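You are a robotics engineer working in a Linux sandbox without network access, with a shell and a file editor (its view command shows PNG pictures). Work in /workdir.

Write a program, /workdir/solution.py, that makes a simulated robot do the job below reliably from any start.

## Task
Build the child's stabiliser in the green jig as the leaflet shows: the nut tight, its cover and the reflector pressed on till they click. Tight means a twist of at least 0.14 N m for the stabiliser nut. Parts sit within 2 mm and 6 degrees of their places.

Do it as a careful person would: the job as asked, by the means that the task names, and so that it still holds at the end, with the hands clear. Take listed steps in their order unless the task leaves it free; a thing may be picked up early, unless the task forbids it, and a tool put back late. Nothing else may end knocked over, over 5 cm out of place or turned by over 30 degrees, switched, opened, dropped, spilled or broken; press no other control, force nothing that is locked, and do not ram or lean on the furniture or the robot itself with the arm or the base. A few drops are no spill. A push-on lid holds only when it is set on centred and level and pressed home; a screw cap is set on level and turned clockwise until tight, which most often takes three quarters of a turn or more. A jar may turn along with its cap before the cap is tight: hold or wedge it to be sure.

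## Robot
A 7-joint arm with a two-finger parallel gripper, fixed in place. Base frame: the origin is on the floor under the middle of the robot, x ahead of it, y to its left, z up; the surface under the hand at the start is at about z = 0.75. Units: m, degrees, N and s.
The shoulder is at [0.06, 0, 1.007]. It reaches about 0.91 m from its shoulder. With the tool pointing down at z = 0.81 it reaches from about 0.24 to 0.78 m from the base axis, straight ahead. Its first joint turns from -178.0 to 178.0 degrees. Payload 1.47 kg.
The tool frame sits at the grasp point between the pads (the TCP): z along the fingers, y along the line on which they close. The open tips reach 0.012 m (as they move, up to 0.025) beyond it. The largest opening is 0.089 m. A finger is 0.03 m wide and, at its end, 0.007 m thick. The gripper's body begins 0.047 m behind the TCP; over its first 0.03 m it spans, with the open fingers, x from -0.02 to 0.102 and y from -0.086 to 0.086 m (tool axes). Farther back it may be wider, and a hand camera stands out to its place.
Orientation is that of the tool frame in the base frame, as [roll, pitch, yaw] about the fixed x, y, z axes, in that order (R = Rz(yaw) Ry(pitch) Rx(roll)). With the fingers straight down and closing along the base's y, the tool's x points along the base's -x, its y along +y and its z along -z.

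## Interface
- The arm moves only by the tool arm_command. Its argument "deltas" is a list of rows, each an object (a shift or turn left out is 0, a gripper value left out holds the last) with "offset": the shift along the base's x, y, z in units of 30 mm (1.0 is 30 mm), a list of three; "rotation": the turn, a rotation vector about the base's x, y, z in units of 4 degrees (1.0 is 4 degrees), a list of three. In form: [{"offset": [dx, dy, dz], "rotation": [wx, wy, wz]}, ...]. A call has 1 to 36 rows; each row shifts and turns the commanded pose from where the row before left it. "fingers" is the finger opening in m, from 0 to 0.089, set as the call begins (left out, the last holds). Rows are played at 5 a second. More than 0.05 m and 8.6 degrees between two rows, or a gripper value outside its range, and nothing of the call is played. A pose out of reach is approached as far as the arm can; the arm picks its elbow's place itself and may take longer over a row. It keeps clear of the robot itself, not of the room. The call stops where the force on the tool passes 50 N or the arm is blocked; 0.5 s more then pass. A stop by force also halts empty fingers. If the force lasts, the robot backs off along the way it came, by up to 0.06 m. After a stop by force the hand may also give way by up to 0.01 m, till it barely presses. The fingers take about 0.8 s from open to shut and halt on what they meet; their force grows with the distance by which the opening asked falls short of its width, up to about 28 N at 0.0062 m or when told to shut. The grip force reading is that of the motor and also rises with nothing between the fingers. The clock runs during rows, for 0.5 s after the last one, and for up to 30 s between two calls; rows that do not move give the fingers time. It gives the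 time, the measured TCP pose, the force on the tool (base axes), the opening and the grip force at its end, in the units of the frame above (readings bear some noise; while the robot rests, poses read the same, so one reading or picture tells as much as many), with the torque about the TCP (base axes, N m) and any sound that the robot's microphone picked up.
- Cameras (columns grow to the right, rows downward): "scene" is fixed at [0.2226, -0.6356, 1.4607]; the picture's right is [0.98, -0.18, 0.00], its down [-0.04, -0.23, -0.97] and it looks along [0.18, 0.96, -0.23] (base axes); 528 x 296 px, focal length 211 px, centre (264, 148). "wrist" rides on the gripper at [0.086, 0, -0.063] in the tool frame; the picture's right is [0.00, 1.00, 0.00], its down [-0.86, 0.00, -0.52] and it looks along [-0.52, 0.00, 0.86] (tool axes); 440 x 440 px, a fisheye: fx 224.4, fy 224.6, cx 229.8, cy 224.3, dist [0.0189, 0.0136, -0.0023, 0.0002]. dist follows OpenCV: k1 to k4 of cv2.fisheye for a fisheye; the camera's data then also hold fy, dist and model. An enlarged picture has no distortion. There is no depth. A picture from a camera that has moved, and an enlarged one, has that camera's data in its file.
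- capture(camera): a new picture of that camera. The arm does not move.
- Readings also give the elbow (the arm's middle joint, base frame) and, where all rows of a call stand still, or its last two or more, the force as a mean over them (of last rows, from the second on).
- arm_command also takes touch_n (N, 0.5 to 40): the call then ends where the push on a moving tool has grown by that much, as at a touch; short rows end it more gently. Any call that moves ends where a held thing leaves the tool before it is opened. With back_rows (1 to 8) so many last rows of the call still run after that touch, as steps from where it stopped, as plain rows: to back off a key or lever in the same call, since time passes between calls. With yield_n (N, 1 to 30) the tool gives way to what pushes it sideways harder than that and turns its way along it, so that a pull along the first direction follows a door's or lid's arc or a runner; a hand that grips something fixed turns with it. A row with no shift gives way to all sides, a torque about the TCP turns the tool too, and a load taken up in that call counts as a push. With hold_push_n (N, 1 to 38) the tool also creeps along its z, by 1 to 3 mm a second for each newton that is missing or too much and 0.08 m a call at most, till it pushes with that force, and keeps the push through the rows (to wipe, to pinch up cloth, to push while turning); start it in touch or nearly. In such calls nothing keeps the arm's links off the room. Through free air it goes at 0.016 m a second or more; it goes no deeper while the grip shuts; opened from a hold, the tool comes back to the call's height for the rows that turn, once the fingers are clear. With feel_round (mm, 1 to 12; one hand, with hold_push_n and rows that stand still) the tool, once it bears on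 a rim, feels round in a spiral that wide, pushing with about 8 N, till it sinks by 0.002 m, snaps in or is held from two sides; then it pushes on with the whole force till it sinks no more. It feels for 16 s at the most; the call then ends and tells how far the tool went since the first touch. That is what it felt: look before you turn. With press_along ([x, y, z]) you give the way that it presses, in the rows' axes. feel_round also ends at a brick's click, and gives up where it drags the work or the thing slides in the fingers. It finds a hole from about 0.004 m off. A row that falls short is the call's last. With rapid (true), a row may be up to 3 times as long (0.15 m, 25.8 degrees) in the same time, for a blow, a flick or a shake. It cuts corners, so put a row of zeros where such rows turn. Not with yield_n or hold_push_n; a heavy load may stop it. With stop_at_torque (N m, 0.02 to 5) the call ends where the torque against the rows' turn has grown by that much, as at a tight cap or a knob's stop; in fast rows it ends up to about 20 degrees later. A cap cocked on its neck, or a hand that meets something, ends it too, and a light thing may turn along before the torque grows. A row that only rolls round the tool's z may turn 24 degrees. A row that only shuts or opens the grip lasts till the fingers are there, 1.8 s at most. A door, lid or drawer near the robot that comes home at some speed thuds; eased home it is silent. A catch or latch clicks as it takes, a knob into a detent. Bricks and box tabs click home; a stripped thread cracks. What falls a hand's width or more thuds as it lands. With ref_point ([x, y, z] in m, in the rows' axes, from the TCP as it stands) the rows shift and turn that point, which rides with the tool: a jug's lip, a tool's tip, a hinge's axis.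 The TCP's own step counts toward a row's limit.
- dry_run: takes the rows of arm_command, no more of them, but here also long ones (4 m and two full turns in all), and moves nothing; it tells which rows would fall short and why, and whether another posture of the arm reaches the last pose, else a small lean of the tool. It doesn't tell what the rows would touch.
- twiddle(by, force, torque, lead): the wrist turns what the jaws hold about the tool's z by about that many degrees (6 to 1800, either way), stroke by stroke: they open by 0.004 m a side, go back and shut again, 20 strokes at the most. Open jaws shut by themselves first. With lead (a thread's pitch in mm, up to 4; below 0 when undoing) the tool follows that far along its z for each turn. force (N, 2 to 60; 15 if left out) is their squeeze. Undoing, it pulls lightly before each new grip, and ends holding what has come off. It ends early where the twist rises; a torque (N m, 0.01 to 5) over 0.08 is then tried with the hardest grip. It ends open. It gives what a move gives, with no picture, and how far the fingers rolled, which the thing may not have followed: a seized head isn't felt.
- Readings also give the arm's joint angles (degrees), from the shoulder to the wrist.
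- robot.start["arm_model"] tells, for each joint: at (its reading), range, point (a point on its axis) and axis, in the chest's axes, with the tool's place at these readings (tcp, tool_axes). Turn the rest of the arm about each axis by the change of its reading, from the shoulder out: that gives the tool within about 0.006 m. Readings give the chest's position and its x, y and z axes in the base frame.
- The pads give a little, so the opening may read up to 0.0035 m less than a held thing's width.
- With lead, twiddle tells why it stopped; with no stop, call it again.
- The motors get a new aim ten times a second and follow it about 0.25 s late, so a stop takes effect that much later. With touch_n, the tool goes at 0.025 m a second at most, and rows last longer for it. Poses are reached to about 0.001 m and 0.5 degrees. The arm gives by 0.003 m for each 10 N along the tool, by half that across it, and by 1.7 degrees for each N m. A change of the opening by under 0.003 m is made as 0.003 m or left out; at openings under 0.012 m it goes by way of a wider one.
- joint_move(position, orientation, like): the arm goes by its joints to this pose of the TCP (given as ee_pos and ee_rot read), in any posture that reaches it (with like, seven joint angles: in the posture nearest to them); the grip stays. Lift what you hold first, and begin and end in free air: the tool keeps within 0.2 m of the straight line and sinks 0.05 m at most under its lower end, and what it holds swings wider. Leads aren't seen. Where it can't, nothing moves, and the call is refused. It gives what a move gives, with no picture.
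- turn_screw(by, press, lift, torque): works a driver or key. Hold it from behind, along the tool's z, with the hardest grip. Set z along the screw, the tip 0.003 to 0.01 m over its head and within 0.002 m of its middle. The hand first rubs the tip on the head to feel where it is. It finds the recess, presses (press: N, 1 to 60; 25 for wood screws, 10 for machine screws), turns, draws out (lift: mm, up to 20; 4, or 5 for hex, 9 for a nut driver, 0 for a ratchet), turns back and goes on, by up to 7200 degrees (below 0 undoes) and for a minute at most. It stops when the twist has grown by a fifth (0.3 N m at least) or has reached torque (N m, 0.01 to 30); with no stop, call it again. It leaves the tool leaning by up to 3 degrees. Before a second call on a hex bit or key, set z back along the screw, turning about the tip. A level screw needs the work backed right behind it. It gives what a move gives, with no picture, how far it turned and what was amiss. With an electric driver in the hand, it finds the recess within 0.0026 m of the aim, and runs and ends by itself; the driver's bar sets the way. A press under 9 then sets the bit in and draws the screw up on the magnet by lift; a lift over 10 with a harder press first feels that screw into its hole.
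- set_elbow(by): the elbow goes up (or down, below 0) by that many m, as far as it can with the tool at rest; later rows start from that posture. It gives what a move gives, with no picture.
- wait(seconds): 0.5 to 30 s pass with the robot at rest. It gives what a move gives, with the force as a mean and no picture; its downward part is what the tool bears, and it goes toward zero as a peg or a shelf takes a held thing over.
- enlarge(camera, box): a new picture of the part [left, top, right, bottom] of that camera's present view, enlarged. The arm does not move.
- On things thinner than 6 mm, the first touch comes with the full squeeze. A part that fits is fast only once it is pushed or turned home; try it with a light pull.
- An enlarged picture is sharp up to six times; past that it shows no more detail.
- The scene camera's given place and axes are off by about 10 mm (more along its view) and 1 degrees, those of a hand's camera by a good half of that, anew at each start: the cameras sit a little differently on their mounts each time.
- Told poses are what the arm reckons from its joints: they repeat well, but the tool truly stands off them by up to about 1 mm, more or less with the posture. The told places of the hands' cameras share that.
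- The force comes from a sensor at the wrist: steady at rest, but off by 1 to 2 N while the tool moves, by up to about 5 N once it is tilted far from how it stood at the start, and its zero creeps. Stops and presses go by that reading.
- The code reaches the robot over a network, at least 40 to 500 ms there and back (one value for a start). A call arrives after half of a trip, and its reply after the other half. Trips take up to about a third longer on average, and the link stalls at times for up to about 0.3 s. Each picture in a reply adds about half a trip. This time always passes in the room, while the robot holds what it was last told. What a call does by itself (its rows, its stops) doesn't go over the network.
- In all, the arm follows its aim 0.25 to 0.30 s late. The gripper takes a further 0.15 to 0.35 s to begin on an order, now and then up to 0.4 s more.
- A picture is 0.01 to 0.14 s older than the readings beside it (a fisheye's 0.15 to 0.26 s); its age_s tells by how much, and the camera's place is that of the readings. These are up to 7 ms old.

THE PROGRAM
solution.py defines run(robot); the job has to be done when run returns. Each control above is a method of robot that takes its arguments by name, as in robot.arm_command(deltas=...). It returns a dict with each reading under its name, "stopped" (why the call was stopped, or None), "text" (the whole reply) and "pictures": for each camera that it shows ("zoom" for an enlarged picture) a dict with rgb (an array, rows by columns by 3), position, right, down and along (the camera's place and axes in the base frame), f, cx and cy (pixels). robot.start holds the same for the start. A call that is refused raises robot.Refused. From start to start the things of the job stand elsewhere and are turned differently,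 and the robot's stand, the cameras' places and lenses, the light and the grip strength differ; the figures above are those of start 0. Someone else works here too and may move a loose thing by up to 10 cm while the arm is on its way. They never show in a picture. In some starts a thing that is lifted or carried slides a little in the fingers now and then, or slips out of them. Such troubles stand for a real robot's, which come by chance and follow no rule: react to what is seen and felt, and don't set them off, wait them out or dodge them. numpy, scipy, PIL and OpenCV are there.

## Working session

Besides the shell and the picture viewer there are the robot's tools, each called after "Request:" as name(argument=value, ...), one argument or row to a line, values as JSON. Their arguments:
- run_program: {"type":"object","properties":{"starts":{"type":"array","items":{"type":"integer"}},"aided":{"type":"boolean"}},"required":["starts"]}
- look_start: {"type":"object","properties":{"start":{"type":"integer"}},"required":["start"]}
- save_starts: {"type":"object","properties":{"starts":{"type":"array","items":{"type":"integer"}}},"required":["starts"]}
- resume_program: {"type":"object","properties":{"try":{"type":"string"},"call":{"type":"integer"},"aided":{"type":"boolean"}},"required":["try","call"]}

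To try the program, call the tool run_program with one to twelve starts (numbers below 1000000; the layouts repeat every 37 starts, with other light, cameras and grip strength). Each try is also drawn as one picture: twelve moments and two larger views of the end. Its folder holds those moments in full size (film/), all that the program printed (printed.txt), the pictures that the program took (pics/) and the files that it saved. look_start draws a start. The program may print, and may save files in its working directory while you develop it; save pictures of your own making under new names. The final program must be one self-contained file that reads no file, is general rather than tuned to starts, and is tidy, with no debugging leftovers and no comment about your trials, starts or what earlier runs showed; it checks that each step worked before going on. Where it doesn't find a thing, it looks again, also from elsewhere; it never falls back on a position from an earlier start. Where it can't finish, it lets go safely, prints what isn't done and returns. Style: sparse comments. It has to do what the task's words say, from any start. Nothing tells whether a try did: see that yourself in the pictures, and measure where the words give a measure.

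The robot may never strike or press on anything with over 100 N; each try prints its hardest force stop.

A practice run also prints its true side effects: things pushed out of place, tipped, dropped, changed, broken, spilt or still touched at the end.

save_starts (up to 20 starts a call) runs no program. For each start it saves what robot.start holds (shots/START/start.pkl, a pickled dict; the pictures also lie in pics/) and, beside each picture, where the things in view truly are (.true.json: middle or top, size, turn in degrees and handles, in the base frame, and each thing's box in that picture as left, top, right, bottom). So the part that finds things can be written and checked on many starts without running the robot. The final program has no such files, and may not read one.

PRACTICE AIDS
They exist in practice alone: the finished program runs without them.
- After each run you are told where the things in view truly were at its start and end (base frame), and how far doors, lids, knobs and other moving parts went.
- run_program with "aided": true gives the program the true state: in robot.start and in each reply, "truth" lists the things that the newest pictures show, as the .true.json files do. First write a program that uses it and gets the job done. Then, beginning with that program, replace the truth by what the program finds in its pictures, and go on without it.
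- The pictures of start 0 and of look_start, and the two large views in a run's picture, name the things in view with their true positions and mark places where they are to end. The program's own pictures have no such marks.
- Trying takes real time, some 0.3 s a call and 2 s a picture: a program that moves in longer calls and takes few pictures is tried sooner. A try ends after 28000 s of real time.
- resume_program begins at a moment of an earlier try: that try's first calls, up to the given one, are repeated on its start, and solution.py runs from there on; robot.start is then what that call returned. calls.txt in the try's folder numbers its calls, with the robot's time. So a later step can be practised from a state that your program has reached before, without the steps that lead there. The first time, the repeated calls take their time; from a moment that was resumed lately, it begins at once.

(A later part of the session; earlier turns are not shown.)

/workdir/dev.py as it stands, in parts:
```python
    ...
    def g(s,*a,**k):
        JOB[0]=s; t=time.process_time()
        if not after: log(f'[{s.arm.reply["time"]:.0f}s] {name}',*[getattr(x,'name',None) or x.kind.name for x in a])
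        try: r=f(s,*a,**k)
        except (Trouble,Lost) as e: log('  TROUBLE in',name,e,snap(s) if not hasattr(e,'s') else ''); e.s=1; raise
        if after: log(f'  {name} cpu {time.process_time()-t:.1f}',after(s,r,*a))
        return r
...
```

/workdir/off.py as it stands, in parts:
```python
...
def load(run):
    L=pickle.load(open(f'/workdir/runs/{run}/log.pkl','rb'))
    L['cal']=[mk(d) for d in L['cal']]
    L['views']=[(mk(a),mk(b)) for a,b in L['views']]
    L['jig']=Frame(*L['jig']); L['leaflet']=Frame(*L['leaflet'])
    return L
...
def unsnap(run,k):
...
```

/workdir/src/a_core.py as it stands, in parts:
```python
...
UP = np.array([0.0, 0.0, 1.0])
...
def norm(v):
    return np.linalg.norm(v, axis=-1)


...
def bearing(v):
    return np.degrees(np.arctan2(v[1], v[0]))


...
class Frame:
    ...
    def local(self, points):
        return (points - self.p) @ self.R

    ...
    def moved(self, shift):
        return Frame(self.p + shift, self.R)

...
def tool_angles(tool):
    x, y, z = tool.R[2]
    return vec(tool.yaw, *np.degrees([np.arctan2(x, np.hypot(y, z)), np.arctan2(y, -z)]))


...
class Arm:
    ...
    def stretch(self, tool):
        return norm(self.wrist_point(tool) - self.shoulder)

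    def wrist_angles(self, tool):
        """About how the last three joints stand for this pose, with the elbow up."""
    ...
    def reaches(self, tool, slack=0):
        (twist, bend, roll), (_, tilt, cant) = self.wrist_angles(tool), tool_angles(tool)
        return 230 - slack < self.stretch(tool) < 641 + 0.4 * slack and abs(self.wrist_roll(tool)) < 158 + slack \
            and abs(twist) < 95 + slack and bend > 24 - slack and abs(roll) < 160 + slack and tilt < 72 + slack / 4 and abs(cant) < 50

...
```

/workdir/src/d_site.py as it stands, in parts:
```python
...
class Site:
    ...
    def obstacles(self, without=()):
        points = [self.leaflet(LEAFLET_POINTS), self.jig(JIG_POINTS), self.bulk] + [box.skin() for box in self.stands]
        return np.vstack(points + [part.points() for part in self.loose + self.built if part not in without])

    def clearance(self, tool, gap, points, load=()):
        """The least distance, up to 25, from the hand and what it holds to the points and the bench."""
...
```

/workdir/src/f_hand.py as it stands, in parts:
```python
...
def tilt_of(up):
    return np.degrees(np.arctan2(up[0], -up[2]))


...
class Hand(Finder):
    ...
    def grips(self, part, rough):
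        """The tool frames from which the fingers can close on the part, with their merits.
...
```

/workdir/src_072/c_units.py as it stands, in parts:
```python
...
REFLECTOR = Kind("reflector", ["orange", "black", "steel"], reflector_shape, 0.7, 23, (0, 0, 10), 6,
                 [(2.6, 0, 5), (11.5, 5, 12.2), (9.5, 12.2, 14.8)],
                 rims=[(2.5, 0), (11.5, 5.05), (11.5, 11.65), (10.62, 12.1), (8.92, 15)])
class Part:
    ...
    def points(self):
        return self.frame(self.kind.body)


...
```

```bash
cd /workdir && ls runs/077_start134 | grep -E "^o0(1[89]|2[0-9])" | tr '\n' ' '; cat > t81.py <<'E'
from off import *
s=unsnap('077_start134',1)
d,F0,F=pickle.load(open('runs/077_start134/v019.pkl','rb'))
part=Part(REFLECTOR,Frame(*F),True); s.loose=[part]
print(s.jig.local(part.frame.p),part.frame.lean,bearing(part.frame.R[:,2]),bearing(part.frame.p-s.arm.shoulder),norm((part.frame.p-s.arm.shoulder)[:2]))
pts=s.obstacles([part]); pts=pts[pts[:,2]>s.level+.5]
for m,t in sorted(s.grips(part,0),key=lambda g:-g[0])[:22]:
    print(round(m,1),tool_angles(t).round(),'own',round(tilt_of(part.frame.R[:,2]@t.R)),t.local(part.frame(part.kind.grip)).round(1),s.arm.reaches(t),round(s.arm.stretch(t)),s.arm.wrist_angles(t).round(),round(s.clearance(t,37,pts),1),round(s.clearance(t,37,s.clutter),1),round(s.clearance(t.moved(UP*4),37,part.points()),1))
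E
python3 t81.py
```

```text
o018_reflector_locate_84.jpg o019_reflector_best_of_75.jpg o020_reflector_pinpoint_82.jpg o021_reflector_support_85.jpg o022_reflector_regauge_83.jpg o023_reflector_regauge_84.jpg o024_reflector_regauge_84.jpg o025_reflector_regauge_81.jpg o026_reflector_regauge_84.jpg [425.2  -37.37   1.17] 26.942784869351854 74.90509847597734 5.6499617416206585 572.6661010705068
2.1 [-105.   30.    0.] own 3 [-5.   0.  21.5] True 560 [-27.  70. 137.] -0.9 12.5 7.0
1.8 [-105.   30.    0.] own 3 [-9.  -0.  21.3] True 558 [-27.  70. 137.] -2.2 14.3 7.0
1.5 [ 75. -20.   0.] own 7 [ 0.  -0.  22.7] True 539 [-20.  60. -48.] -8.1 13.4 7.0
-0.9 [ 75. -20.   0.] own 7 [-5.  -0.  23.1] True 541 [-20.  60. -48.] -7.7 12.1 7.0
-1.0 [-105.   30.    0.] own 3 [-12.   -0.   21.1] True 556 [-27.  69. 136.] -2.2 15.7 7.0
-1.7 [-105.   20.    0.] own -7 [ 0.   0.  22.7] True 539 [-20.  60. 132.] -2.4 13.4 7.0
-2.8 [ 75. -10.   0.] own 17 [-12.    0.   21.7] True 523 [-11.  52. -56.] -2.5 12.8 7.0
-4.1 [-105.   20.    0.] own -7 [ 5.   0.  23.1] True 541 [-20.  60. 132.] -2.7 12.1 7.0
-4.2 [ 75. -10.   0.] own 17 [-9.   0.  22.6] True 521 [-11.  51. -56.] -4.1 14.3 7.0
-5.6 [-105.   38.    0.] own 11 [-9.  0. 22.] True 578 [-31.  78. 139.] -0.9 14.4 7.0
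-5.9 [-105.   38.    0.] own 11 [-12.   -0.   21.5] True 576 [-31.  78. 139.] -0.9 15.8 7.0
-6.1 [-105.   10.    0.] own -17 [12.  -0.  21.7] True 523 [-11.  52. 124.] -2.5 12.8 7.0
-7.0 [75.  0.  0.] own 27 [-12.  -0.  22.] True 503 [ -0.  44. -68.] -5.2 17.9 7.0
-7.1 [-105.   38.    0.] own 11 [-5.   0.  22.8] True 580 [-31.  78. 139.] -0.8 12.6 7.0
-7.5 [-105.   10.    0.] own -17 [ 9.  -0.  22.6] True 521 [-11.  51. 124.] -4.1 14.3 7.0
-10.1 [-105.   45.    0.] own 18 [-12.   -0.   21.7] True 593 [-34.  86. 140.] -6.0 15.9 7.0
-10.3 [-105.    0.    0.] own -27 [12.  0. 22.] True 503 [  0.  44. 112.] -5.2 17.9 7.0
-11.9 [-105.   45.    0.] own 18 [-9.  -0.  22.7] True 595 [-34.  86. 140.] -5.8 14.4 7.0
-13.7 [75. 10.  0.] own 37 [-12.   -0.   22.2] True 487 [ 15.  40. -84.] -4.4 17.5 7.0
-14.4 [-105.   52.    0.] own 25 [-12.   -0.   21.9] True 611 [-37.  93. 141.] -8.4 15.9 7.0
-17.0 [-105.  -10.    0.] own -37 [12.   0.  22.2] True 487 [15. 40. 96.] -4.4 17.5 7.0
-19.8 [-105.   60.    0.] own 33 [-12.    0.   22.1] True 631 [-42. 103. 139.] -29.1 16.0 7.0
```

```bash
cd /workdir && wc -l src/* && cat mk.sh && cat dev.py && cat src/f_hand.py
```

```text
   357 src/a_core.py
   203 src/b_view.py
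    80 src/c_things.py
   337 src/c_units.py
   247 src/d_site.py
   218 src/e_find.py
   421 src/f_hand.py
   282 src/g_job.py
  2145 total
#!/bin/bash
cd /workdir; cat src/[a-g]_*.py dev.py "$@" > solution.py; python3 -m pyflakes solution.py 2>/dev/null | grep -v redefinition | head
python3 -c "import ast;ast.parse(open('/workdir/solution.py').read())"

import pickle,time
np.set_printoptions(precision=1,suppress=True,linewidth=190)
_log=open('log.txt','w')
def log(*a): print(*a,file=_log,flush=True)
_fit=fit; _n=[0]
def _draw(view,pts,img):
    for p in view.project(pts):
        if np.isfinite(p).all() and abs(p).max()<5000: cv2.circle(img,(int(round(p[0]*8)),int(round(p[1]*8))),6,(255,0,0),-1,cv2.LINE_AA,3)
def dump(v): return dict(rgb=v.rgb,told=(v.told.p,v.told.R),eye=(v.eye.p,v.eye.R),tool=(v.tool.p,v.tool.R),gap=v.gap,focal=v.focal,centre=v.centre,dist=v.dist)
import sys
def fit(views,shape,frame,*a,**k):
    F,s=_fit(views,shape,frame,*a,**k)
    if shape not in (jig_shape,sheet_shape,socket_shape) and sys._getframe(1).f_code.co_name not in ('<genexpr>',):
        v=views[-1]; img=v.rgb.copy(); _draw(v,F(v.outline(shape,F)[::2,:3]),img); _n[0]+=1
        who=sys._getframe(1).f_code.co_name
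        cv2.imwrite(f'o{_n[0]:03d}_{shape.__self__.name}_{who}_{int(s*100)}.jpg',img[...,::-1])
        pickle.dump((dump(v),(frame.p,frame.R),(F.p,F.R)),open(f'v{_n[0]:03d}.pkl','wb'))
        log(f'     o{_n[0]:03d} {who} {shape.__self__.name} {s:.2f}',JOB[0].jig.local(F.p),f'lean {F.lean:.0f} moved',JOB[0].arm.tool.R.T@(F.p-frame.p))
    return F,s
JOB=[None]
def _extra(r):
    known=('time','ee_pos','ee_rot','wrist_force','mean force','ft_torque','finger_gap','grasp_force','joint angles','elbow','chest position','chest axes','text','pictures','truth','stopped','stops so far')
    return {k:v for k,v in r.items() if k not in known and 'joints allow' not in k and 'stopped in' not in k}
_play=Arm.play
def play(s,steps,**k):
    ok=_play(s,steps,**k); j=JOB[0]
    if j and j.jig and ('touch_n' in k or 'hold_push_n' in k) and (not ok or 'hold_push_n' in k or k['touch_n']>10):
        log('      push',k.get('touch_n','feel'),'foot' if j.held else 'tip',j.jig.local((s.tool*j.grip).p if j.held else s.tool(0,0,tip_depth(s.gap))),'F',vec(*s.reply['wrist_force']),'gap',round(s.gap,1))
    return ok
Arm.play=play
_read=Arm.read
def read(s,r):
    x=_extra(r); st=r.get('stopped') or ''
    if hasattr(s,'reply') and (x or (st and 'changed by as much' not in st)): log('      reply',r['time'],st[:110],str(x).replace('out of reach, approached as far as the arm can','OOR')[:90],np.round(r['joint angles']) if 'reach' in str(x) else '')
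    return _read(s,r)
Arm.read=read
def _plain(x):
    if isinstance(x,Kind): return ('K',x.name)
    if isinstance(x,Step): return ('S',x.name)
    if isinstance(x,(Frame,Box,Part,Arm,Camera,Job,View)): return ('O',type(x).__name__,{k:_plain(v) for k,v in vars(x).items() if k not in ('robot','reply','smooth') and not (k=='arm' and isinstance(x,Camera))})
    if isinstance(x,list): return [_plain(v) for v in x]
    if isinstance(x,dict): return ('D',[(_plain(k),_plain(v)) for k,v in x.items()])
    return x
_k=[0]
def snap(s):
    _k[0]+=1; pickle.dump(_plain(s),open(f's{_k[0]}.pkl','wb')); return f's{_k[0]}'
def _wrap(cls,name,after=None):
    f=getattr(cls,name)
    def g(s,*a,**k):
        JOB[0]=s; t=time.process_time()
        if not after: log(f'[{s.arm.reply["time"]:.0f}s] {name}',*[getattr(x,'name',None) or x.kind.name for x in a])
        try: r=f(s,*a,**k)
        except (Trouble,Lost) as e: log('  TROUBLE in',name,e,snap(s) if not hasattr(e,'s') else ''); e.s=1; raise
        if after: log(f'  {name} cpu {time.process_time()-t:.1f}',after(s,r,*a))
        return r
    setattr(cls,name,g)
for _m in ('insert','pick','put_down','seek','press_home','drag'): _wrap(Job,_m)
_wrap(Job,'slide_leaflet',lambda s,r,*a:f'{r} {s.jig.local(s.leaflet.p)} {s.leaflet.yaw-s.jig.yaw:.1f}')
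_wrap(Job,'plan_drag',lambda s,r,*a:r and (np.round(tool_angles(r[0])),s.jig.R.T@r[1]))
_wrap(Job,'calibrate',lambda s,r:(s.jig.p,round(s.jig.yaw,1),(s.arm.offsets*100).round()))
_wrap(Job,'survey',lambda s,r,*a:' '.join(p.kind.name[:4]+str(s.jig.local(p.frame.p).round().astype(int).tolist()).replace(' ','')+(f'^{p.frame.lean:.0f}' if p.frame.lean>1 else '') for p in s.loose)+f' clutter {len(s.clutter)} bulk {len(s.bulk)}')
_pp=Job.plan_pick
_wrap(Job,'plan_pick',lambda s,r,p,*a:p.kind.name+' '+(f'angles {np.round(tool_angles(r[0]))} gap {r[1]} room {r[2]:.1f}{" ROUGH"*r[3]} pad {r[0].local(p.frame(p.kind.grip))}' if r else 'None'))
_pp2=Job.plan_pick
def plan_pick(s,*a,**k): return (_pp if sys._getframe(1).f_code.co_name in ('handy','turn_wheel') else _pp2)(s,*a,**k)
Job.plan_pick=plan_pick
_sight=Finder.map_bench
def map_bench(s,sights):
    pickle.dump(dict(views=[dump(x.view) for x in sights],jig=(s.jig.p,s.jig.R),leaflet=(s.leaflet.p,s.leaflet.R),tint=s.bench_tint,built=[(p.kind.name,p.frame.p,p.frame.R) for p in s.built]),open(f'survey{_n[0]}.pkl','wb'))
    return _sight(s,sights)
Finder.map_bench=map_bench
NAMES={'stabiliser axle bolt':'bolt','stabiliser washer':'washer','brass wheel bush':'bush','pink stabiliser wheel':'wheel','white stabiliser leg':'leg','stabiliser nut':'nut','black nut cover':'cover','round orange reflector':'reflector'}
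TRUTH=[[]]
_init=Arm.__init__
def _arm_init(s,robot):
    en=robot.enlarge
    def enlarge(**k):
        r=en(**k); TRUTH[0]=r.get('truth') or []; return r
    robot.enlarge=enlarge; _init(s,robot)
Arm.__init__=_arm_init
def _true(s,part):
    t=[x for x in TRUTH[0] if NAMES.get(x['name'])==part.kind.name]
    if not t: return ''
    x=min(t,key=lambda x:norm(vec(*x['centre'])*1e3-part.middle))
    return f"true-est {vec(*x['centre'])*1e3-part.middle} tilt {x['tilt']} est {part.frame.lean:.0f}"
_wrap(Job,'measure',lambda s,r,p:_true(s,p))
_wrap(Job,'regauge',lambda s,r,*a:_true(s,s.held)+f' gap {s.arm.gap:.1f}')

_fp=find_pose
def find_pose(sights,kind,guess,known,boxes,floor):
    F,sup=_fp(sights,kind,guess,known,boxes,floor); j=JOB[0]; level=j.level; _n[0]+=1; ims=[]
    for x in sights:
        img=x.view.rgb.copy()
        if F: _draw(x.view,F(x.view.outline(kind.outline,F)[::2,:3]),img)
        ims.append(img)
    cv2.imwrite(f'o{_n[0]:03d}_{kind.name}_locate_{int(sup*100)}.jpg',np.hstack(ims)[...,::-1])
    pickle.dump(dict(views=[dump(x.view) for x in sights],kind=kind.name,guess=guess,known=known,boxes=[(b.span,b.frame.p,b.frame.R) for b in boxes],level=level,tint=j.bench_tint,truth=TRUTH[0]),open(f'l{_n[0]:03d}.pkl','wb'))
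    log(f'     o{_n[0]:03d} LOCATE {kind.name} guess',j.jig.local(guess),f'{sup:.2f}',*((j.jig.local(F(kind.middle)),_true(j,Part(kind,F)) or f'lean {F.lean:.0f}') if F else ()))
    return F,sup
_wrap(Job,'plan_rest',lambda s,r:f'{s.jig.local(r.p)} lean {r.lean:.0f} tool {np.round(tool_angles(s.tool_for(r)))}')
_sc=Job.stand_clear
def stand_clear(s):
    _sc(s)
    if s.jig:
        try:
            s.arm.fingers(OPEN); s.go(s.viewpoint(s.jig(30,0,60),150,s.jig.R@vec(0,-95,0))); cv2.imwrite('end.jpg',s.camera.close(s.jig(40,0,55),110).rgb[...,::-1])
            log('END',s.arm.clicks,*[f"{NAMES[x['name']]}{s.jig.local(vec(*x['centre'])*1e3).round(1).tolist()}" for x in TRUTH[0] if x['name'] in NAMES])
        except Trouble: pass
Job.stand_clear=stand_clear

_tg=Arm.tangled
def tangled(s):
    t=_tg(s); d=s.joints[4:]-s.wrist_angles(s.tool)
    if t or abs(d[2])>25: log('      POSTURE',t,s.joints.round(),s.wrist_angles(s.tool).round())
    return t
Arm.tangled=tangled

_re=Arm.raise_elbow
def raise_elbow(s):
    r=s.reply; _re(s)
    if s.reply is not r: log('      ELBOW',r['elbow'],s.reply['elbow'],np.round(r['joint angles']),s.joints.round(),'dt %.1f'%(s.reply['time']-r['time']),'moved',vec(*s.reply['ee_pos'])*1e3-vec(*r['ee_pos'])*1e3)
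Arm.raise_elbow=raise_elbow
ATTEMPTS=7
_mount=Job.mount
def mount(s):
    if s.arm.reply['time']>CAP: raise Lost('dev time cap')
    return _mount(s)
Job.mount=mount
CAP=2000
_persist=Job.persist
def persist(s,action,name,attempts):
    if s.jig: JOB[0]=s; s.arm.rest(); log(f'STEP {name} t={s.arm.reply["time"]:.1f} {snap(s)}')
    return _persist(s,action,name,attempts)
Job.persist=persist
_close=Camera.close
def close(s,*a):
    v=_close(s,*a); j=JOB[0]; open('joints.txt','a').write(f"{s.arm.reply['time']:.1f} {_n[0]+1} {' '.join(map(str,s.arm.joints))} {' '.join(map(str,v.told.p.round(1)))}\n"); return v
Camera.close=close
# ---------------------------------------------------------------- picking and placing

TILTS = (0, 10, -10, 20, -20, 30, 38, 45, 52, 60, 64)
# The pads reach a washer that lies flat only with their corners, best of all at a steep tilt.
# For each tilt: how far the lowest corner belongs ahead of the washer's middle, and the merit.
CORNER_GRIPS = {60: (2, 0), 55: (1.8, -4), 50: (1.5, -10), 40: (0, -18), 15: (-1, -20), 10: (-3, -20), 0: (-3, -22), -10: (3, -22)}
LEAFLET_PLAY = 36.0
Plan = namedtuple("Plan", "tool gap room rough")


def pad_depth(up, room, across):
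    """How deep the fingertips may go past a point with that much room under it, in the tool's axes."""
    return (room - 15 * abs(up[0]) - across * up[0]) / -up[2]


def tilt_of(up):
    return np.degrees(np.arctan2(up[0], -up[2]))


def landings(kind, grip):
    """The leans at which a part that sits so in the hand can be let go, each after its cost; the best first.
    It drops by as much as the fingertips reach below it."""
    squat, own_tilt = kind.size < kind.width, tilt_of(grip.R[:, 2])
    leans = vec(0, 5, 10, 15, *[29] * int(squat), *[90, 100, *range(120, 181, 15)] * (kind is not LEG))
    tilts = own_tilt - np.sign(own_tilt) * leans
    ups = np.array([np.sin(np.radians(tilts)), 0 * tilts, -np.cos(np.radians(tilts))])
    middles, halves = half_hand(kind.width)
    below = (grip(kind.body) @ ups).min(0) - middles @ ups + halves @ np.abs(ups)
    costs = np.interp(leans, (0, 30, 90, 100, 120), (0, 5 if squat else 15, 20, 25, 65)) + 5 * np.maximum(below.max(0) - 0.5, 0)
    possible = (below[2:].max(0) < 0) & (np.abs(tilts) < 72)
    return sorted(zip(costs[possible], leans[possible]))


def squared(grip, kind, centring=1):
    """The part's frame in the tool once the pads have set it square and drawn it to the middle."""
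    pivot, axis = grip(kind.grip), np.cross((0, 1, 0), grip.R[:, 2])
    return spins(grip, (np.degrees(np.arcsin(grip.R[1, 2])),), pivot, axis / norm(axis))[0].moved(-pivot * (0, centring, 0))


class Hand(Finder):
    def __init__(self, robot):
        super().__init__(robot)
        self.held = self.grip = None
        self.best_support = 0.0
        self.failed_grips = []
        self.leaflet_slid = False

    def lies_flat(self, part):
        return part.kind is WASHER and part.frame.lean < 12 and not self.on_stand(part) and norm((part.frame.p - self.jig.p)[:2]) > 8

    def wheel_under(self, part):
        """The mounted wheel if the part lies on it. Until the nut is on, it tips under a light push."""
        return next((other for other in self.built if other.kind is WHEEL and 15 < norm((part.middle - other.frame.p)[:2]) < 56
                     and RECESS_FLOOR - 4 < part.points()[:, 2].min() - other.frame.p[2] < 25), None)

    def ease(self, tool):
        """Less for a wrist near its limit, and for each like grip that has failed."""
        roll = self.arm.wrist_roll(tool)
        failures = sum(norm(turn_of(tool.R @ other.R.T)) < 18 and norm(other.p - tool.p) < 60 for other in self.failed_grips)
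        return -abs(roll + 60) / 50 - max(0, abs(roll) - 150) / 4 - 12 * failures

    def corner_grips(self, part):
        for yaw, (tilt, (ahead, merit)) in product(range(0, 360, 5), CORNER_GRIPS.items()):
            corner = upright(part.frame.p, yaw)(ahead, 0, 1.2)
            tool = tool_frame(corner, yaw, tilt) * Frame((np.copysign(15, tilt), 0, -tip_depth(part.kind.width)))
            yield merit + self.ease(tool), tool

    def grips(self, part, rough):
        """The tool frames from which the fingers can close on the part, with their merits.
        A rough grip is only good for moving the part to a better place; the roughest are canted."""
        kind, axis, lean = part.kind, part.frame.R[:, 2], part.frame.lean
        point = part.frame(kind.grip if lean < 135 else UP * (kind.low + 1.2))
        height = max(2.5, point[2] - self.on_ground(point)[2])
        if kind is LEG:
            best, period, offsets = part.frame.yaw + 180, 360, (0, 180)
        elif 12 < lean < 168 and not (rough and lean < 45):
            best, period, offsets = bearing(axis), 180, [half + off for half in (0, 180) for off in (range(-24, 25, 6) if rough else (0,))]
        else:
            best, period, offsets = part.frame.yaw + 30, kind.period * (kind is NUT), range(0, 360, 5 if rough else 10)
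        cants = (0, 6, -6, 10, -10, 14, -14) if kind is LEG else (10, -10, 20, -20) if rough > 1 else (0,)
        for offset, tilt, cant in product(offsets, TILTS + (34, 41, 48, 56) * bool(rough), cants):
            R = tool_frame(point, best + offset, tilt, cant).R
            own_tilt = tilt_of(axis @ R)
            merit = self.ease(Frame(point, R)) - abs(own_tilt) / 2 - abs(tilt) / 10
            merit -= (abs(wrap(offset, period)) / 2 if period else 0) + abs(cant) / 3 + 10 * bool(cant)
            for across in (0, 5, -5, 9, -9, 12, -12) + (14, -14) * bool(rough):
                deepest = min(14, pad_depth(R[2], height - min(1.5, height / 5) - (kind.width / 2 + 12) * abs(R[2, 1]), across))
                if abs(own_tilt) < 66 and lean < 45 and (not rough or kind is WHEEL):
                    deepest = min(deepest, pad_depth(axis @ R, kind.grip[2] - kind.low, across))
                if cant:
                    deepest = min(deepest, 2.5 + kind.width / 2 * abs(R[2, 1]))
                options = []
                for depth in {deepest, min(deepest, 4), min(deepest, 2)} if lean > 45 else {deepest}:
                    if depth > (1.5 if rough else 1.8) + kind.width / 2 * abs(R[2, 1]):
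                        tool = Frame(point - R @ vec(across, 0, tip_depth(kind.width) - depth), R)
                        costs = [cost for cost, _ in landings(kind, tool.inverse() * part.frame)] if lean > 45 else [0]
                        hold = 3 * min(depth, 15 - abs(across), 6) + depth / 4 - abs(across) / 4
                        options.append((merit + hold - min(costs, default=80), tool))
                yield from sorted(options, key=lambda option: -option[0])[:1]

    def plan_pick(self, part, more=np.zeros((0, 3)), rough=0):
        """The best way to take the part. Where it is hemmed in, the hand stands aside and one closing
        finger sweeps it to the middle."""
        arm, width, slack, flat = self.arm, part.kind.width, 13 * bool(rough), self.lies_flat(part)
        points, own = np.vstack([self.obstacles([part]), more]), part.points()
        points = points[points[:, 2] > max(self.on_ground(part.frame(part.kind.grip))[2], flat * part.frame.p[2] + 0.5) + 0.5]
< truncated lines 259-325 >
...) * (0, 1, 0)) if kind is LEG else squared(grip, kind)
        self.check_grip()
        good = flat or not plan.rough and part.frame.lean < 45
        if good:
            self.regauge(5.0 if part.fallen and part.frame.lean > 1 else 0.3)
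        on_bolt = self.built and norm((part.frame.p - self.jig.p)[:2]) < 12
        arm.shift(UP * max(20, self.level + 90 - part.frame.p[2] if on_bolt else 0), step=5)
        self.check_grip()
        self.failed_grips.pop()
        self.finds = [find for find in self.finds if norm(find - part.middle) > 20]
        return good

    def plan_slide(self, side, way):
        """The shut hand's pose near the leaflet's edge on that side, or its face, and how far the fingers are from it."""
        sheet, points = self.leaflet * SHEET_SLOPE, self.obstacles()
        fingers = np.vstack([box.skin() for half in (1, -1) for box in finger_boxes(0, half)[:2]])
        for swing, tilt in product((0, 25, -25, 45, -45), (45, 38, 52, 30)):
            tool = tool_frame(sheet(218 * side, 130, -10 * abs(side)) - 20 * way, self.leaflet.yaw + 90 + swing, tilt)
            tool = tool * Frame((0, 0, -tip_depth(0)))
            apart = SHEET.at(sheet).distance(tool(fingers)).min()
            if self.clearance(tool, 0, points) > max(5, apart - 1) and all(self.arm.reaches(tool.moved(way * far)) for far in (0, 50)):
                return tool, apart
        return None, 0

    def slide_leaflet(self, part, room):
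        """Slides the leaflet a little away from a part that it hems in, once at most; tells whether it did."""
        arm, home = self.arm, self.leaflet
        if self.leaflet_slid or room > 3 or LEAFLET_FOOT.at(home).distance(part.middle) > 100:
            return False
        side = int(np.clip(home.local(part.middle)[0] / 210, -1, 1))
        way = home.R @ vec(-side, not side, 0)
        tool, apart = self.plan_slide(side, way)
        others = np.vstack([self.bulk, self.clutter] + [other.points() for other in self.loose])
        self.leaflet = home.moved(way * LEAFLET_PLAY)
        plan = self.best_plan(part) if tool and LEAFLET_FOOT.at(self.leaflet).distance(others).min() > 5 else None
        self.leaflet = home
        if plan is None or plan.room < max(room, 0) + 1.5:
            return False
        arm.fingers(0)
        self.go(tool)
        self.leaflet_slid = True
        arm.shift(way * (apart + LEAFLET_PLAY), step=2.5, touch_n=8)
        self.leaflet = home.moved(way * max(0, (arm.tool.p - tool.p) @ way - apart))
        arm.shift(-apart * way)
        views = [self.look_from(point, 330, np.zeros(3), 175) for point in (part.middle, self.jig(30, -30, 0))]
        self.find_leaflet(self.camera.wide())
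        self.leaflet = fit([view for view in views if view], sheet_shape, self.leaflet, (6, 6, 0, 0, 0, 1.5), (8, 4, 2, 1))[0]
        return True

    def plan_drag(self, part):
        """The shut hand's pose behind the part or on top of it and a free way along which to draw it into the open, or None."""
        arm, own, points, options = self.arm, part.points(), self.obstacles([part]), []
        points = points[norm(points - part.middle) < 420]
        walls, tall = (cKDTree(points[points[:, 2] > own[:, 2].min() + height, :size]) for height, size in ((2, 3), (12, 2)))
        clutter = cKDTree(self.clutter[:, :2])

        def presses(point):
            tools = []
            for yaw, tilt, cant in product(range(0, 360, 10), TILTS, (0, 20, -20, 36, -36, 49, -49)):
                tool = tool_frame(point, yaw, tilt, cant) * Frame((15 * np.sign(tilt), 8 * np.sign(cant), -tip_depth(0)))
                tools.append((abs(tilt) / 10 + abs(cant) / 3 + abs(arm.wrist_roll(tool)) / 50, len(tools), tool))
            return [tool for _, _, tool in sorted(tools) if arm.stretch(tool) < 645]

        for heading, length in product(range(0, 360, 20), (45, 25)):
            way = upright((0, 0, 0), heading)(length, 0, 0)
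            rooms = [walls.query(own + way * share)[0].min() for share in (0, 0.2, 0.5, 1)]
            if min(rooms) > min(rooms[0] - 0.5, 4) and self.jig.local(own + way)[:, 1].min() > BENCH_FRONT + 20:
                end, rear = part.middle + way, -((own - part.middle) @ way).min() / length
                away = norm((end - arm.shoulder)[:2])
                gain = min(tall.query(end[:2])[0], 70) + 3 * min(clutter.query(end[:2])[0], part.kind.size + 3)
                gain -= away / 10 + max(away - 720, 0)
                for back, bonus in ((rear + 4, 20), (0.6 * rear, 8), (0, 0), (-0.6 * rear, -15), (-0.88 * rear, -35)):
                    column = self.on_ground(part.middle - way * back / length) + UP * np.arange(3, 70, 0.5)[:, None]
                    inside = column[part.kind.contains(part.frame.local(column))]
                    point = inside[-1] if len(inside) else column[0] if back > rear else vec(*column[0, :2], own[:, 2].max())
                    options.append((gain + bonus, len(options), point, way))
        for _, _, point, way in sorted(options, reverse=True)[:60]:
            for tool in presses(point):
                poses = [tool.moved(way * share) for share in (0, 1, 0.5)] + [tool.moved(UP * up) for up in (12, 30)]
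                if all(self.clearance(pose, 0, points[::7]) > 2 and arm.reaches(pose, 10) for pose in poses) \
                        and self.clearance(tool.moved(UP * 2), 0, own) > 0 \
                        and all(self.clearance(pose, 0, points) > 2.5 for pose in poses + [arm.pulled_in(tool.moved(UP * 60))]):
                    return tool, way
        return None

    def drag(self, part):
        """Tells whether there was a way to draw the part into the open."""
        arm, plan = self.arm, self.plan_drag(part)
        if plan:
            tool, way = plan
            arm.fingers(0)
            self.go(tool.moved(UP * 25))
            self.lower(tool.moved(-UP * 5), 4)
            if arm.tool.p[2] < tool.p[2] + 4:
                arm.play(still(8) + [(way / 20, np.zeros(3))] * 20 + still(2), hold_push_n=6, press_along=DOWN)
            arm.shift(UP * 25, step=8)
        return plan is not None

    def tool_over(self, part, height, gap, yaws):
        """An upright tool with its fingertips that high on the part's axis, turned the way that leaves it most room."""
        points = self.obstacles([part])
        tools = [tool_frame(part.frame(0, 0, height) + UP * tip_depth(gap), yaw) for yaw in yaws]
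        tools = [tool for tool in tools if self.arm.reaches(tool) and abs(self.arm.wrist_roll(tool)) < 120]
        if not tools:
            raise Trouble("the hand cannot reach over the assembly")
        return max(tools, key=lambda tool: min(self.clearance(tool.moved(UP * 10), gap + 9, points), 12)
                   - abs(wrap(tool.yaw - self.jig.yaw - 180)) / 40)

    def turn_wheel(self, wheel, part, plan):
        """Turns the mounted wheel by its hub, if that brings the part on it to where the hand has more room."""
        start, options = part.frame, [(plan.room + 0.5 if plan else -10, 0, part.frame)]
        for angle in (60, 30, -30, -60, 90, -90, 120, -120, 150, -150, 180):
            part.frame = spins(start, (angle,), wheel.frame.p)[0]
            plan = self.plan_pick(part, rough=2 * self.lies_flat(part))
            options.append((plan.room - abs(angle) / 200 if plan else -9, angle, part.frame))
        _, angle, end = max(options, key=lambda option: option[0])
        part.frame = start
        if angle:
            tool = self.tool_over(wheel, 27, WHEEL.width, self.jig.yaw + vec(0, 180))
            self.arm.fingers(WHEEL.width + 9)
            self.go(tool.moved(UP * 35))
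            if self.lower(tool):
                self.arm.twiddle(by=-angle, force=10)
                part.frame = end
        return angle != 0

    def pinpoint(self, part, above):
        """The part's frame from the earlier picture and one taken just before the grip."""
        kind, view, screens = part.kind, self.look_at(part, 14), self.screens()
        slack = vec(2, 2, 0.7, 0, 0, 3 * bool(kind.period or part.frame.lean > 12)) + vec(0, 0, 0.5, 1, 1, 0) * (kind is LEG)

        def support(frame):
            return fit([view], kind.shape, frame, slack / 10, (0.4,), screens)[1]

        frame = search(view, kind.shape, [part.frame], grid_of(2.1, 0.15), screens)
        frame, _ = fit([above, view], kind.shape, frame, slack, (0.7, 0.4, 0.3), screens, prior=part.frame)
        if support(frame) > (0.3 if part.frame.lean > 45 else min(0.55, kind.bar + 0.05)):
            return frame
        # It lies at another height than it seemed, or it has rolled a little.
        ray = (part.middle - above.eye.p) / norm(part.middle - above.eye.p)
        frame = search(view, kind.shape, [part.frame], np.arange(-16, 12, 0.3)[:, None] * ray, screens)
        frame, _ = fit([above, view], kind.shape, frame, slack + (0, 0, 3, 4, 4, 0), (1.5, 1.0, 0.5, 0.3), screens)
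        rolled = search(view, kind.shape, [part.frame], grid_of(10, 0.3), screens)
        rolled, _ = fit([view], kind.shape, rolled, slack * (1, 1, 0.3, 1, 1, 3), (0.7, 0.4, 0.3), screens)
        if part.frame.lean > 12 and support(rolled) > max(0.45, support(frame) + 0.1):
            return rolled
        if support(frame) < (0.3 if part.fallen else min(0.45, kind.bar - 0.05)):
            raise Trouble(f"the {kind.name} is no longer where it was")
        return frame

    def holds(self):
        return -4 < self.arm.gap - self.held.kind.width < 2.5

    def check_grip(self):
        if not self.holds():
            raise Trouble(f"the {self.held.kind.name} is not in the fingers")

    def regauge(self, tilt_slack=0.3):
        """Finds how the part now sits in the fingers."""
        self.check_grip()
        part, kind = self.held, self.held.kind
        part.frame = self.arm.tool * self.grip
        view = self.camera.close(part.frame(25, 0, 4), 46) if kind is LEG else self.look_at(part)
        was, y = view.tool * squared(self.grip, kind, 0), view.tool.R[:, 1]
        axis = was.R[:, 2]
        axes, spin = np.c_[np.cross(y, axis), y, axis], 3 * (kind in (BOLT, NUT, LEG))
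        cant, shifts = np.degrees(np.arcsin(self.grip.R[1, 2])), grid_of(2, 0.2, *axes.T[:2])
        if abs(cant) > 3:  # the pads need not set a flat part square
            was = search(view, kind.shape, spins(was, np.linspace(0, -cant, 5), was(kind.grip), axes[:, 0]), shifts)
        frame = search(view, kind.shape, spins(was, range(0, 60, 4) if kind.period == 60 else (0,), axis=axis), shifts)
        slack = (1.5, 0.5, 1.0 if kind is WASHER else 0.15, 2 * (abs(cant) > 3), tilt_slack, spin * (kind is not LEG))
        frame, support = fit([view], kind.shape, frame, slack, (0.6, 0.4, 0.3), axes=axes)
        moved = self.best_support > 0 and norm(frame(kind.grip) - was(kind.grip)) > 1.5
        if moved or support < max(0.62, 0.85 * self.best_support):
            ray = (was(kind.grip) - view.eye.p) / norm(was(kind.grip) - view.eye.p)
            shifts = np.array([ray * a + np.cross(y, ray) * b for a in range(-12, 19, 2) for b in np.arange(-16, 16, 0.3)])
            slid = search(view, kind.shape, spins(was, range(-40, 41, 4), was(kind.grip), y), shifts)
            slid, slid_support = fit([view], kind.shape, slid, (3, 0.5, 3, 0, 4, spin), (0.6, 0.4, 0.3), axes=axes)
            if slid_support > support + (0.02 if self.best_support else 0.12):
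                frame, support = slid, slid_support
        self.best_support = max(self.best_support, support)
        x, y, z = view.tool.local(frame(kind.body)).T
        pinched = (np.abs(x) < 17) & (np.abs(y) > kind.width / 2 - 1.5) & (z < tip_depth(kind.width) + 1)
        if support < max(0.35, 0.68 * self.best_support) or not pinched.any():
            raise Trouble(f"the {kind.name} sits badly in the fingers")
        part.frame, self.grip = frame, view.tool.inverse() * frame

    def tool_for(self, frame):
        return frame * self.grip.inverse()

    def best_of(self, frames, lifts):
        """Of these places for the held part, the one that suits the hand best, or None."""
        arm, points, options = self.arm, self.obstacles(), []
        for frame in frames:
            tools = [self.tool_for(frame.moved(UP * up)) for up in lifts]
            if all(arm.reaches(tool) for tool in tools):
                room = [self.clearance(tool, arm.gap + 9, points) for tool in tools]
                if min(room) > -0.5:
                    side = abs(wrap(tools[0].yaw - self.jig.yaw - 180))
                    swing = abs(wrap(tools[0].yaw - arm.tool.yaw)) * (norm((frame.p - (arm.tool * self.grip).p)[:2]) < 25)
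                    options.append((np.minimum(room, 12).sum() - side / 40 - swing / 10, len(options), frame))
        return max(options)[2] if options else None

    def load(self):
        return [box.at(self.grip) for box in self.held.kind.boxes]

    def carry(self, frame):
        self.go(self.tool_for(frame), self.load())

    def release(self):
        """Opens the fingers and gives the part that they held."""
        part, self.held = self.held, None
        part.frame, part.fallen = self.arm.tool * self.grip, False
        self.last_seen[part.kind] = part.middle
        self.arm.fingers(max(self.arm.gap, part.kind.width) + 9)
        return part

    def plan_rest(self):
        """A free place for the held part, as upright as the hand allows, or else lying so that it is easily stood up."""
        kind, points = self.held.kind, np.vstack([self.obstacles(), self.clutter])
        spots, axis = self.free_spots(kind), -self.grip.R[1] * np.sign(tilt_of(self.grip.R[:, 2]))

        def handy(frame):
            plan = self.plan_pick(Part(kind, frame))
            return plan and plan.room > 5 and self.arm.reaches(plan.tool, -5) \
                and any(cost < 8 for cost, _ in landings(kind, plan.tool.inverse() * frame))

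        for (_, lean), spot in product(landings(kind, self.grip), spots):
            R = turn(*axis * lean)
            frame = Frame(spot - R @ kind.middle * (1, 1, 0) - UP * (kind.body @ R[2]).min(), R)
            frames = [frame for frame in spins(frame, range(0, 360, 15), spot)
                      if self.jig.local(frame(kind.body))[:, 1].min() > BENCH_FRONT + 15
                      and min(box.at(frame).distance(points).min() for box in kind.boxes) > 4 and (lean != 90 or handy(frame))]
            frame = self.best_of(frames, (0, 30))
            if frame:
                return frame
        raise Lost(f"the {kind.name} cannot be put down")

    def put_down(self):
        frame = self.plan_rest()
        self.carry(frame.moved(UP * 18))
        self.lower(self.tool_for(frame.moved(-UP * 15)), 3)
        part = self.release()
        self.arm.rest()
        self.arm.shift(UP * 45, step=10)
        if frame.lean < 12:
            self.note(Part(part.kind, upright(frame.p, frame.yaw)))
```

```bash
cd /workdir && sed -n 88,170p src/f_hand.py
```

```text
                if abs(own_tilt) < 66 and lean < 45 and (not rough or kind is WHEEL):
                    deepest = min(deepest, pad_depth(axis @ R, kind.grip[2] - kind.low, across))
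                if cant:
                    deepest = min(deepest, 2.5 + kind.width / 2 * abs(R[2, 1]))
                options = []
                for depth in {deepest, min(deepest, 4), min(deepest, 2)} if lean > 45 else {deepest}:
                    if depth > (1.5 if rough else 1.8) + kind.width / 2 * abs(R[2, 1]):
                        tool = Frame(point - R @ vec(across, 0, tip_depth(kind.width) - depth), R)
                        costs = [cost for cost, _ in landings(kind, tool.inverse() * part.frame)] if lean > 45 else [0]
                        hold = 3 * min(depth, 15 - abs(across), 6) + depth / 4 - abs(across) / 4
                        options.append((merit + hold - min(costs, default=80), tool))
                yield from sorted(options, key=lambda option: -option[0])[:1]

    def plan_pick(self, part, more=np.zeros((0, 3)), rough=0):
        """The best way to take the part. Where it is hemmed in, the hand stands aside and one closing
        finger sweeps it to the middle."""
        arm, width, slack, flat = self.arm, part.kind.width, 13 * bool(rough), self.lies_flat(part)
        points, own = np.vstack([self.obstacles([part]), more]), part.points()
        points = points[points[:, 2] > max(self.on_ground(part.frame(part.kind.grip))[2], flat * part.frame.p[2] + 0.5) + 0.5]
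        points, clutter = (p[norm(p - part.middle) < 420] for p in (points, self.clutter))
        rolls = part.kind is REFLECTOR or part.frame.lean > 12
        sides = (0,) if self.on_stand(part) or flat or rolls and not rough or rough > 1 else (0, 9, -9, 18, -18, 27, -27)
        grips, spares = self.corner_grips(part) if flat else self.grips(part, rough), (7, 4) if rough or flat else (14, 7)
        options = [(merit + spare / 2 - abs(side) / 2 - (8 + 16 * rolls) * (side != 0), tool, side, width + spare + 2 * abs(side))
                   for merit, tool in grips if arm.stretch(tool) < 655 for side in sides for spare in spares]
        best, plan = -np.inf, None
        for merit, tool, side, gap in sorted(options, key=lambda option: -option[0]):
            if merit + 34 <= best:
                break
            tool, need, room = tool.moved(tool.R[:, 1] * side), max((1.2, 0.4, 0.4 - flat)[rough], (best - merit - 10) / 3), 8
            if gap > OPEN or self.clearance(tool, gap, points[::11]) <= need or not arm.reaches(tool, slack):
                continue
            for up, opening in [(0, gap), (0, width), (0, (gap + width) / 2)] + list(product((8, 18, 35, 60, 90), (gap, width))):
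                room = min(room, self.clearance(arm.pulled_in(tool.moved(UP * up)), opening, points))
                if room <= need:
                    break
            else:
                merit += 3 * room + 2 * min(self.clearance(tool, gap, clutter), 5)
                if merit > best and arm.reaches(tool.moved(UP * 40), slack) and self.clearance(tool.moved(UP * 4), gap, own) > 1:
                    best, plan = merit, Plan(tool, gap, room, rough)
        return plan

    def best_plan(self, part):
        plan = self.plan_pick(part)
        for rough, wanted_room in ((1, 3), (2, 1.5)):
            if plan is None or plan.room < wanted_room:
                plan = max(plan, self.plan_pick(part, rough=rough), key=lambda plan: plan.room - plan.rough if plan else -9)
        return plan

    def lower(self, goal, touch=4):
        """Goes gently to the goal; tells whether it got there untouched."""
        near = goal.moved(UP * 4)
        if self.arm.tool.p[2] > near.p[2] + 2 and not self.arm.move(near, step=4.0, touch_n=touch):
            return False
        return self.arm.move(goal, step=1.5, touch_n=touch)

    def pick(self, part):
        """Takes the part up; tells whether the grip is good enough to mount it with."""
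        kind, arm = part.kind, self.arm
        above = self.measure(part)
        plan, flat, wheel = self.best_plan(part), self.lies_flat(part), self.wheel_under(part)
        if kind is not WHEEL and self.slide_leaflet(part, plan.room if plan else -1):
            above, plan = self.measure(part), self.best_plan(part)
        failures = sum(norm(tool.p - part.middle) < 40 for tool in self.failed_grips)
        cramped = plan is None or plan.room < (1.2, 0, 1.2, 8)[failures % 4] or plan.rough and kind is WHEEL
        if cramped and (self.turn_wheel(wheel, part, plan) if wheel else self.drag(part)) or plan is None:
            self.failed_grips.append(part.frame)
            self.forget(part)
            raise Trouble(f"the fingers cannot close on the {kind.name} where it lay")
        self.failed_grips.append(plan.tool)
        arm.fingers(plan.gap)
        self.go(plan.tool.moved(UP * (part.points()[:, 2].max() - part.frame(kind.grip)[2] + 28)))
        self.forget(part)
        seen = self.pinpoint(part, above)
        tool = upright(seen(kind.grip), wrap(seen.yaw - part.frame.yaw) * bool(kind.period)) * plan.tool.moved(-part.frame(kind.grip))
        part.frame = seen
        thin = flat or seen(kind.grip)[2] - self.on_ground(seen(kind.grip))[2] < 4
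        if not self.lower(tool.moved(-UP * (0.8 if wheel else 7) * thin), 4):
            if arm.tool.p[2] > tool.p[2] + 2.5:
                raise Trouble(f"the fingers met something beside the {kind.name}")
            if not flat:
                arm.shift(UP * (0.1 + max(0, tip_depth(kind.width) - tip_depth(arm.gap)) if thin else 1.0))
        grip = arm.tool.inverse() * part.frame
```

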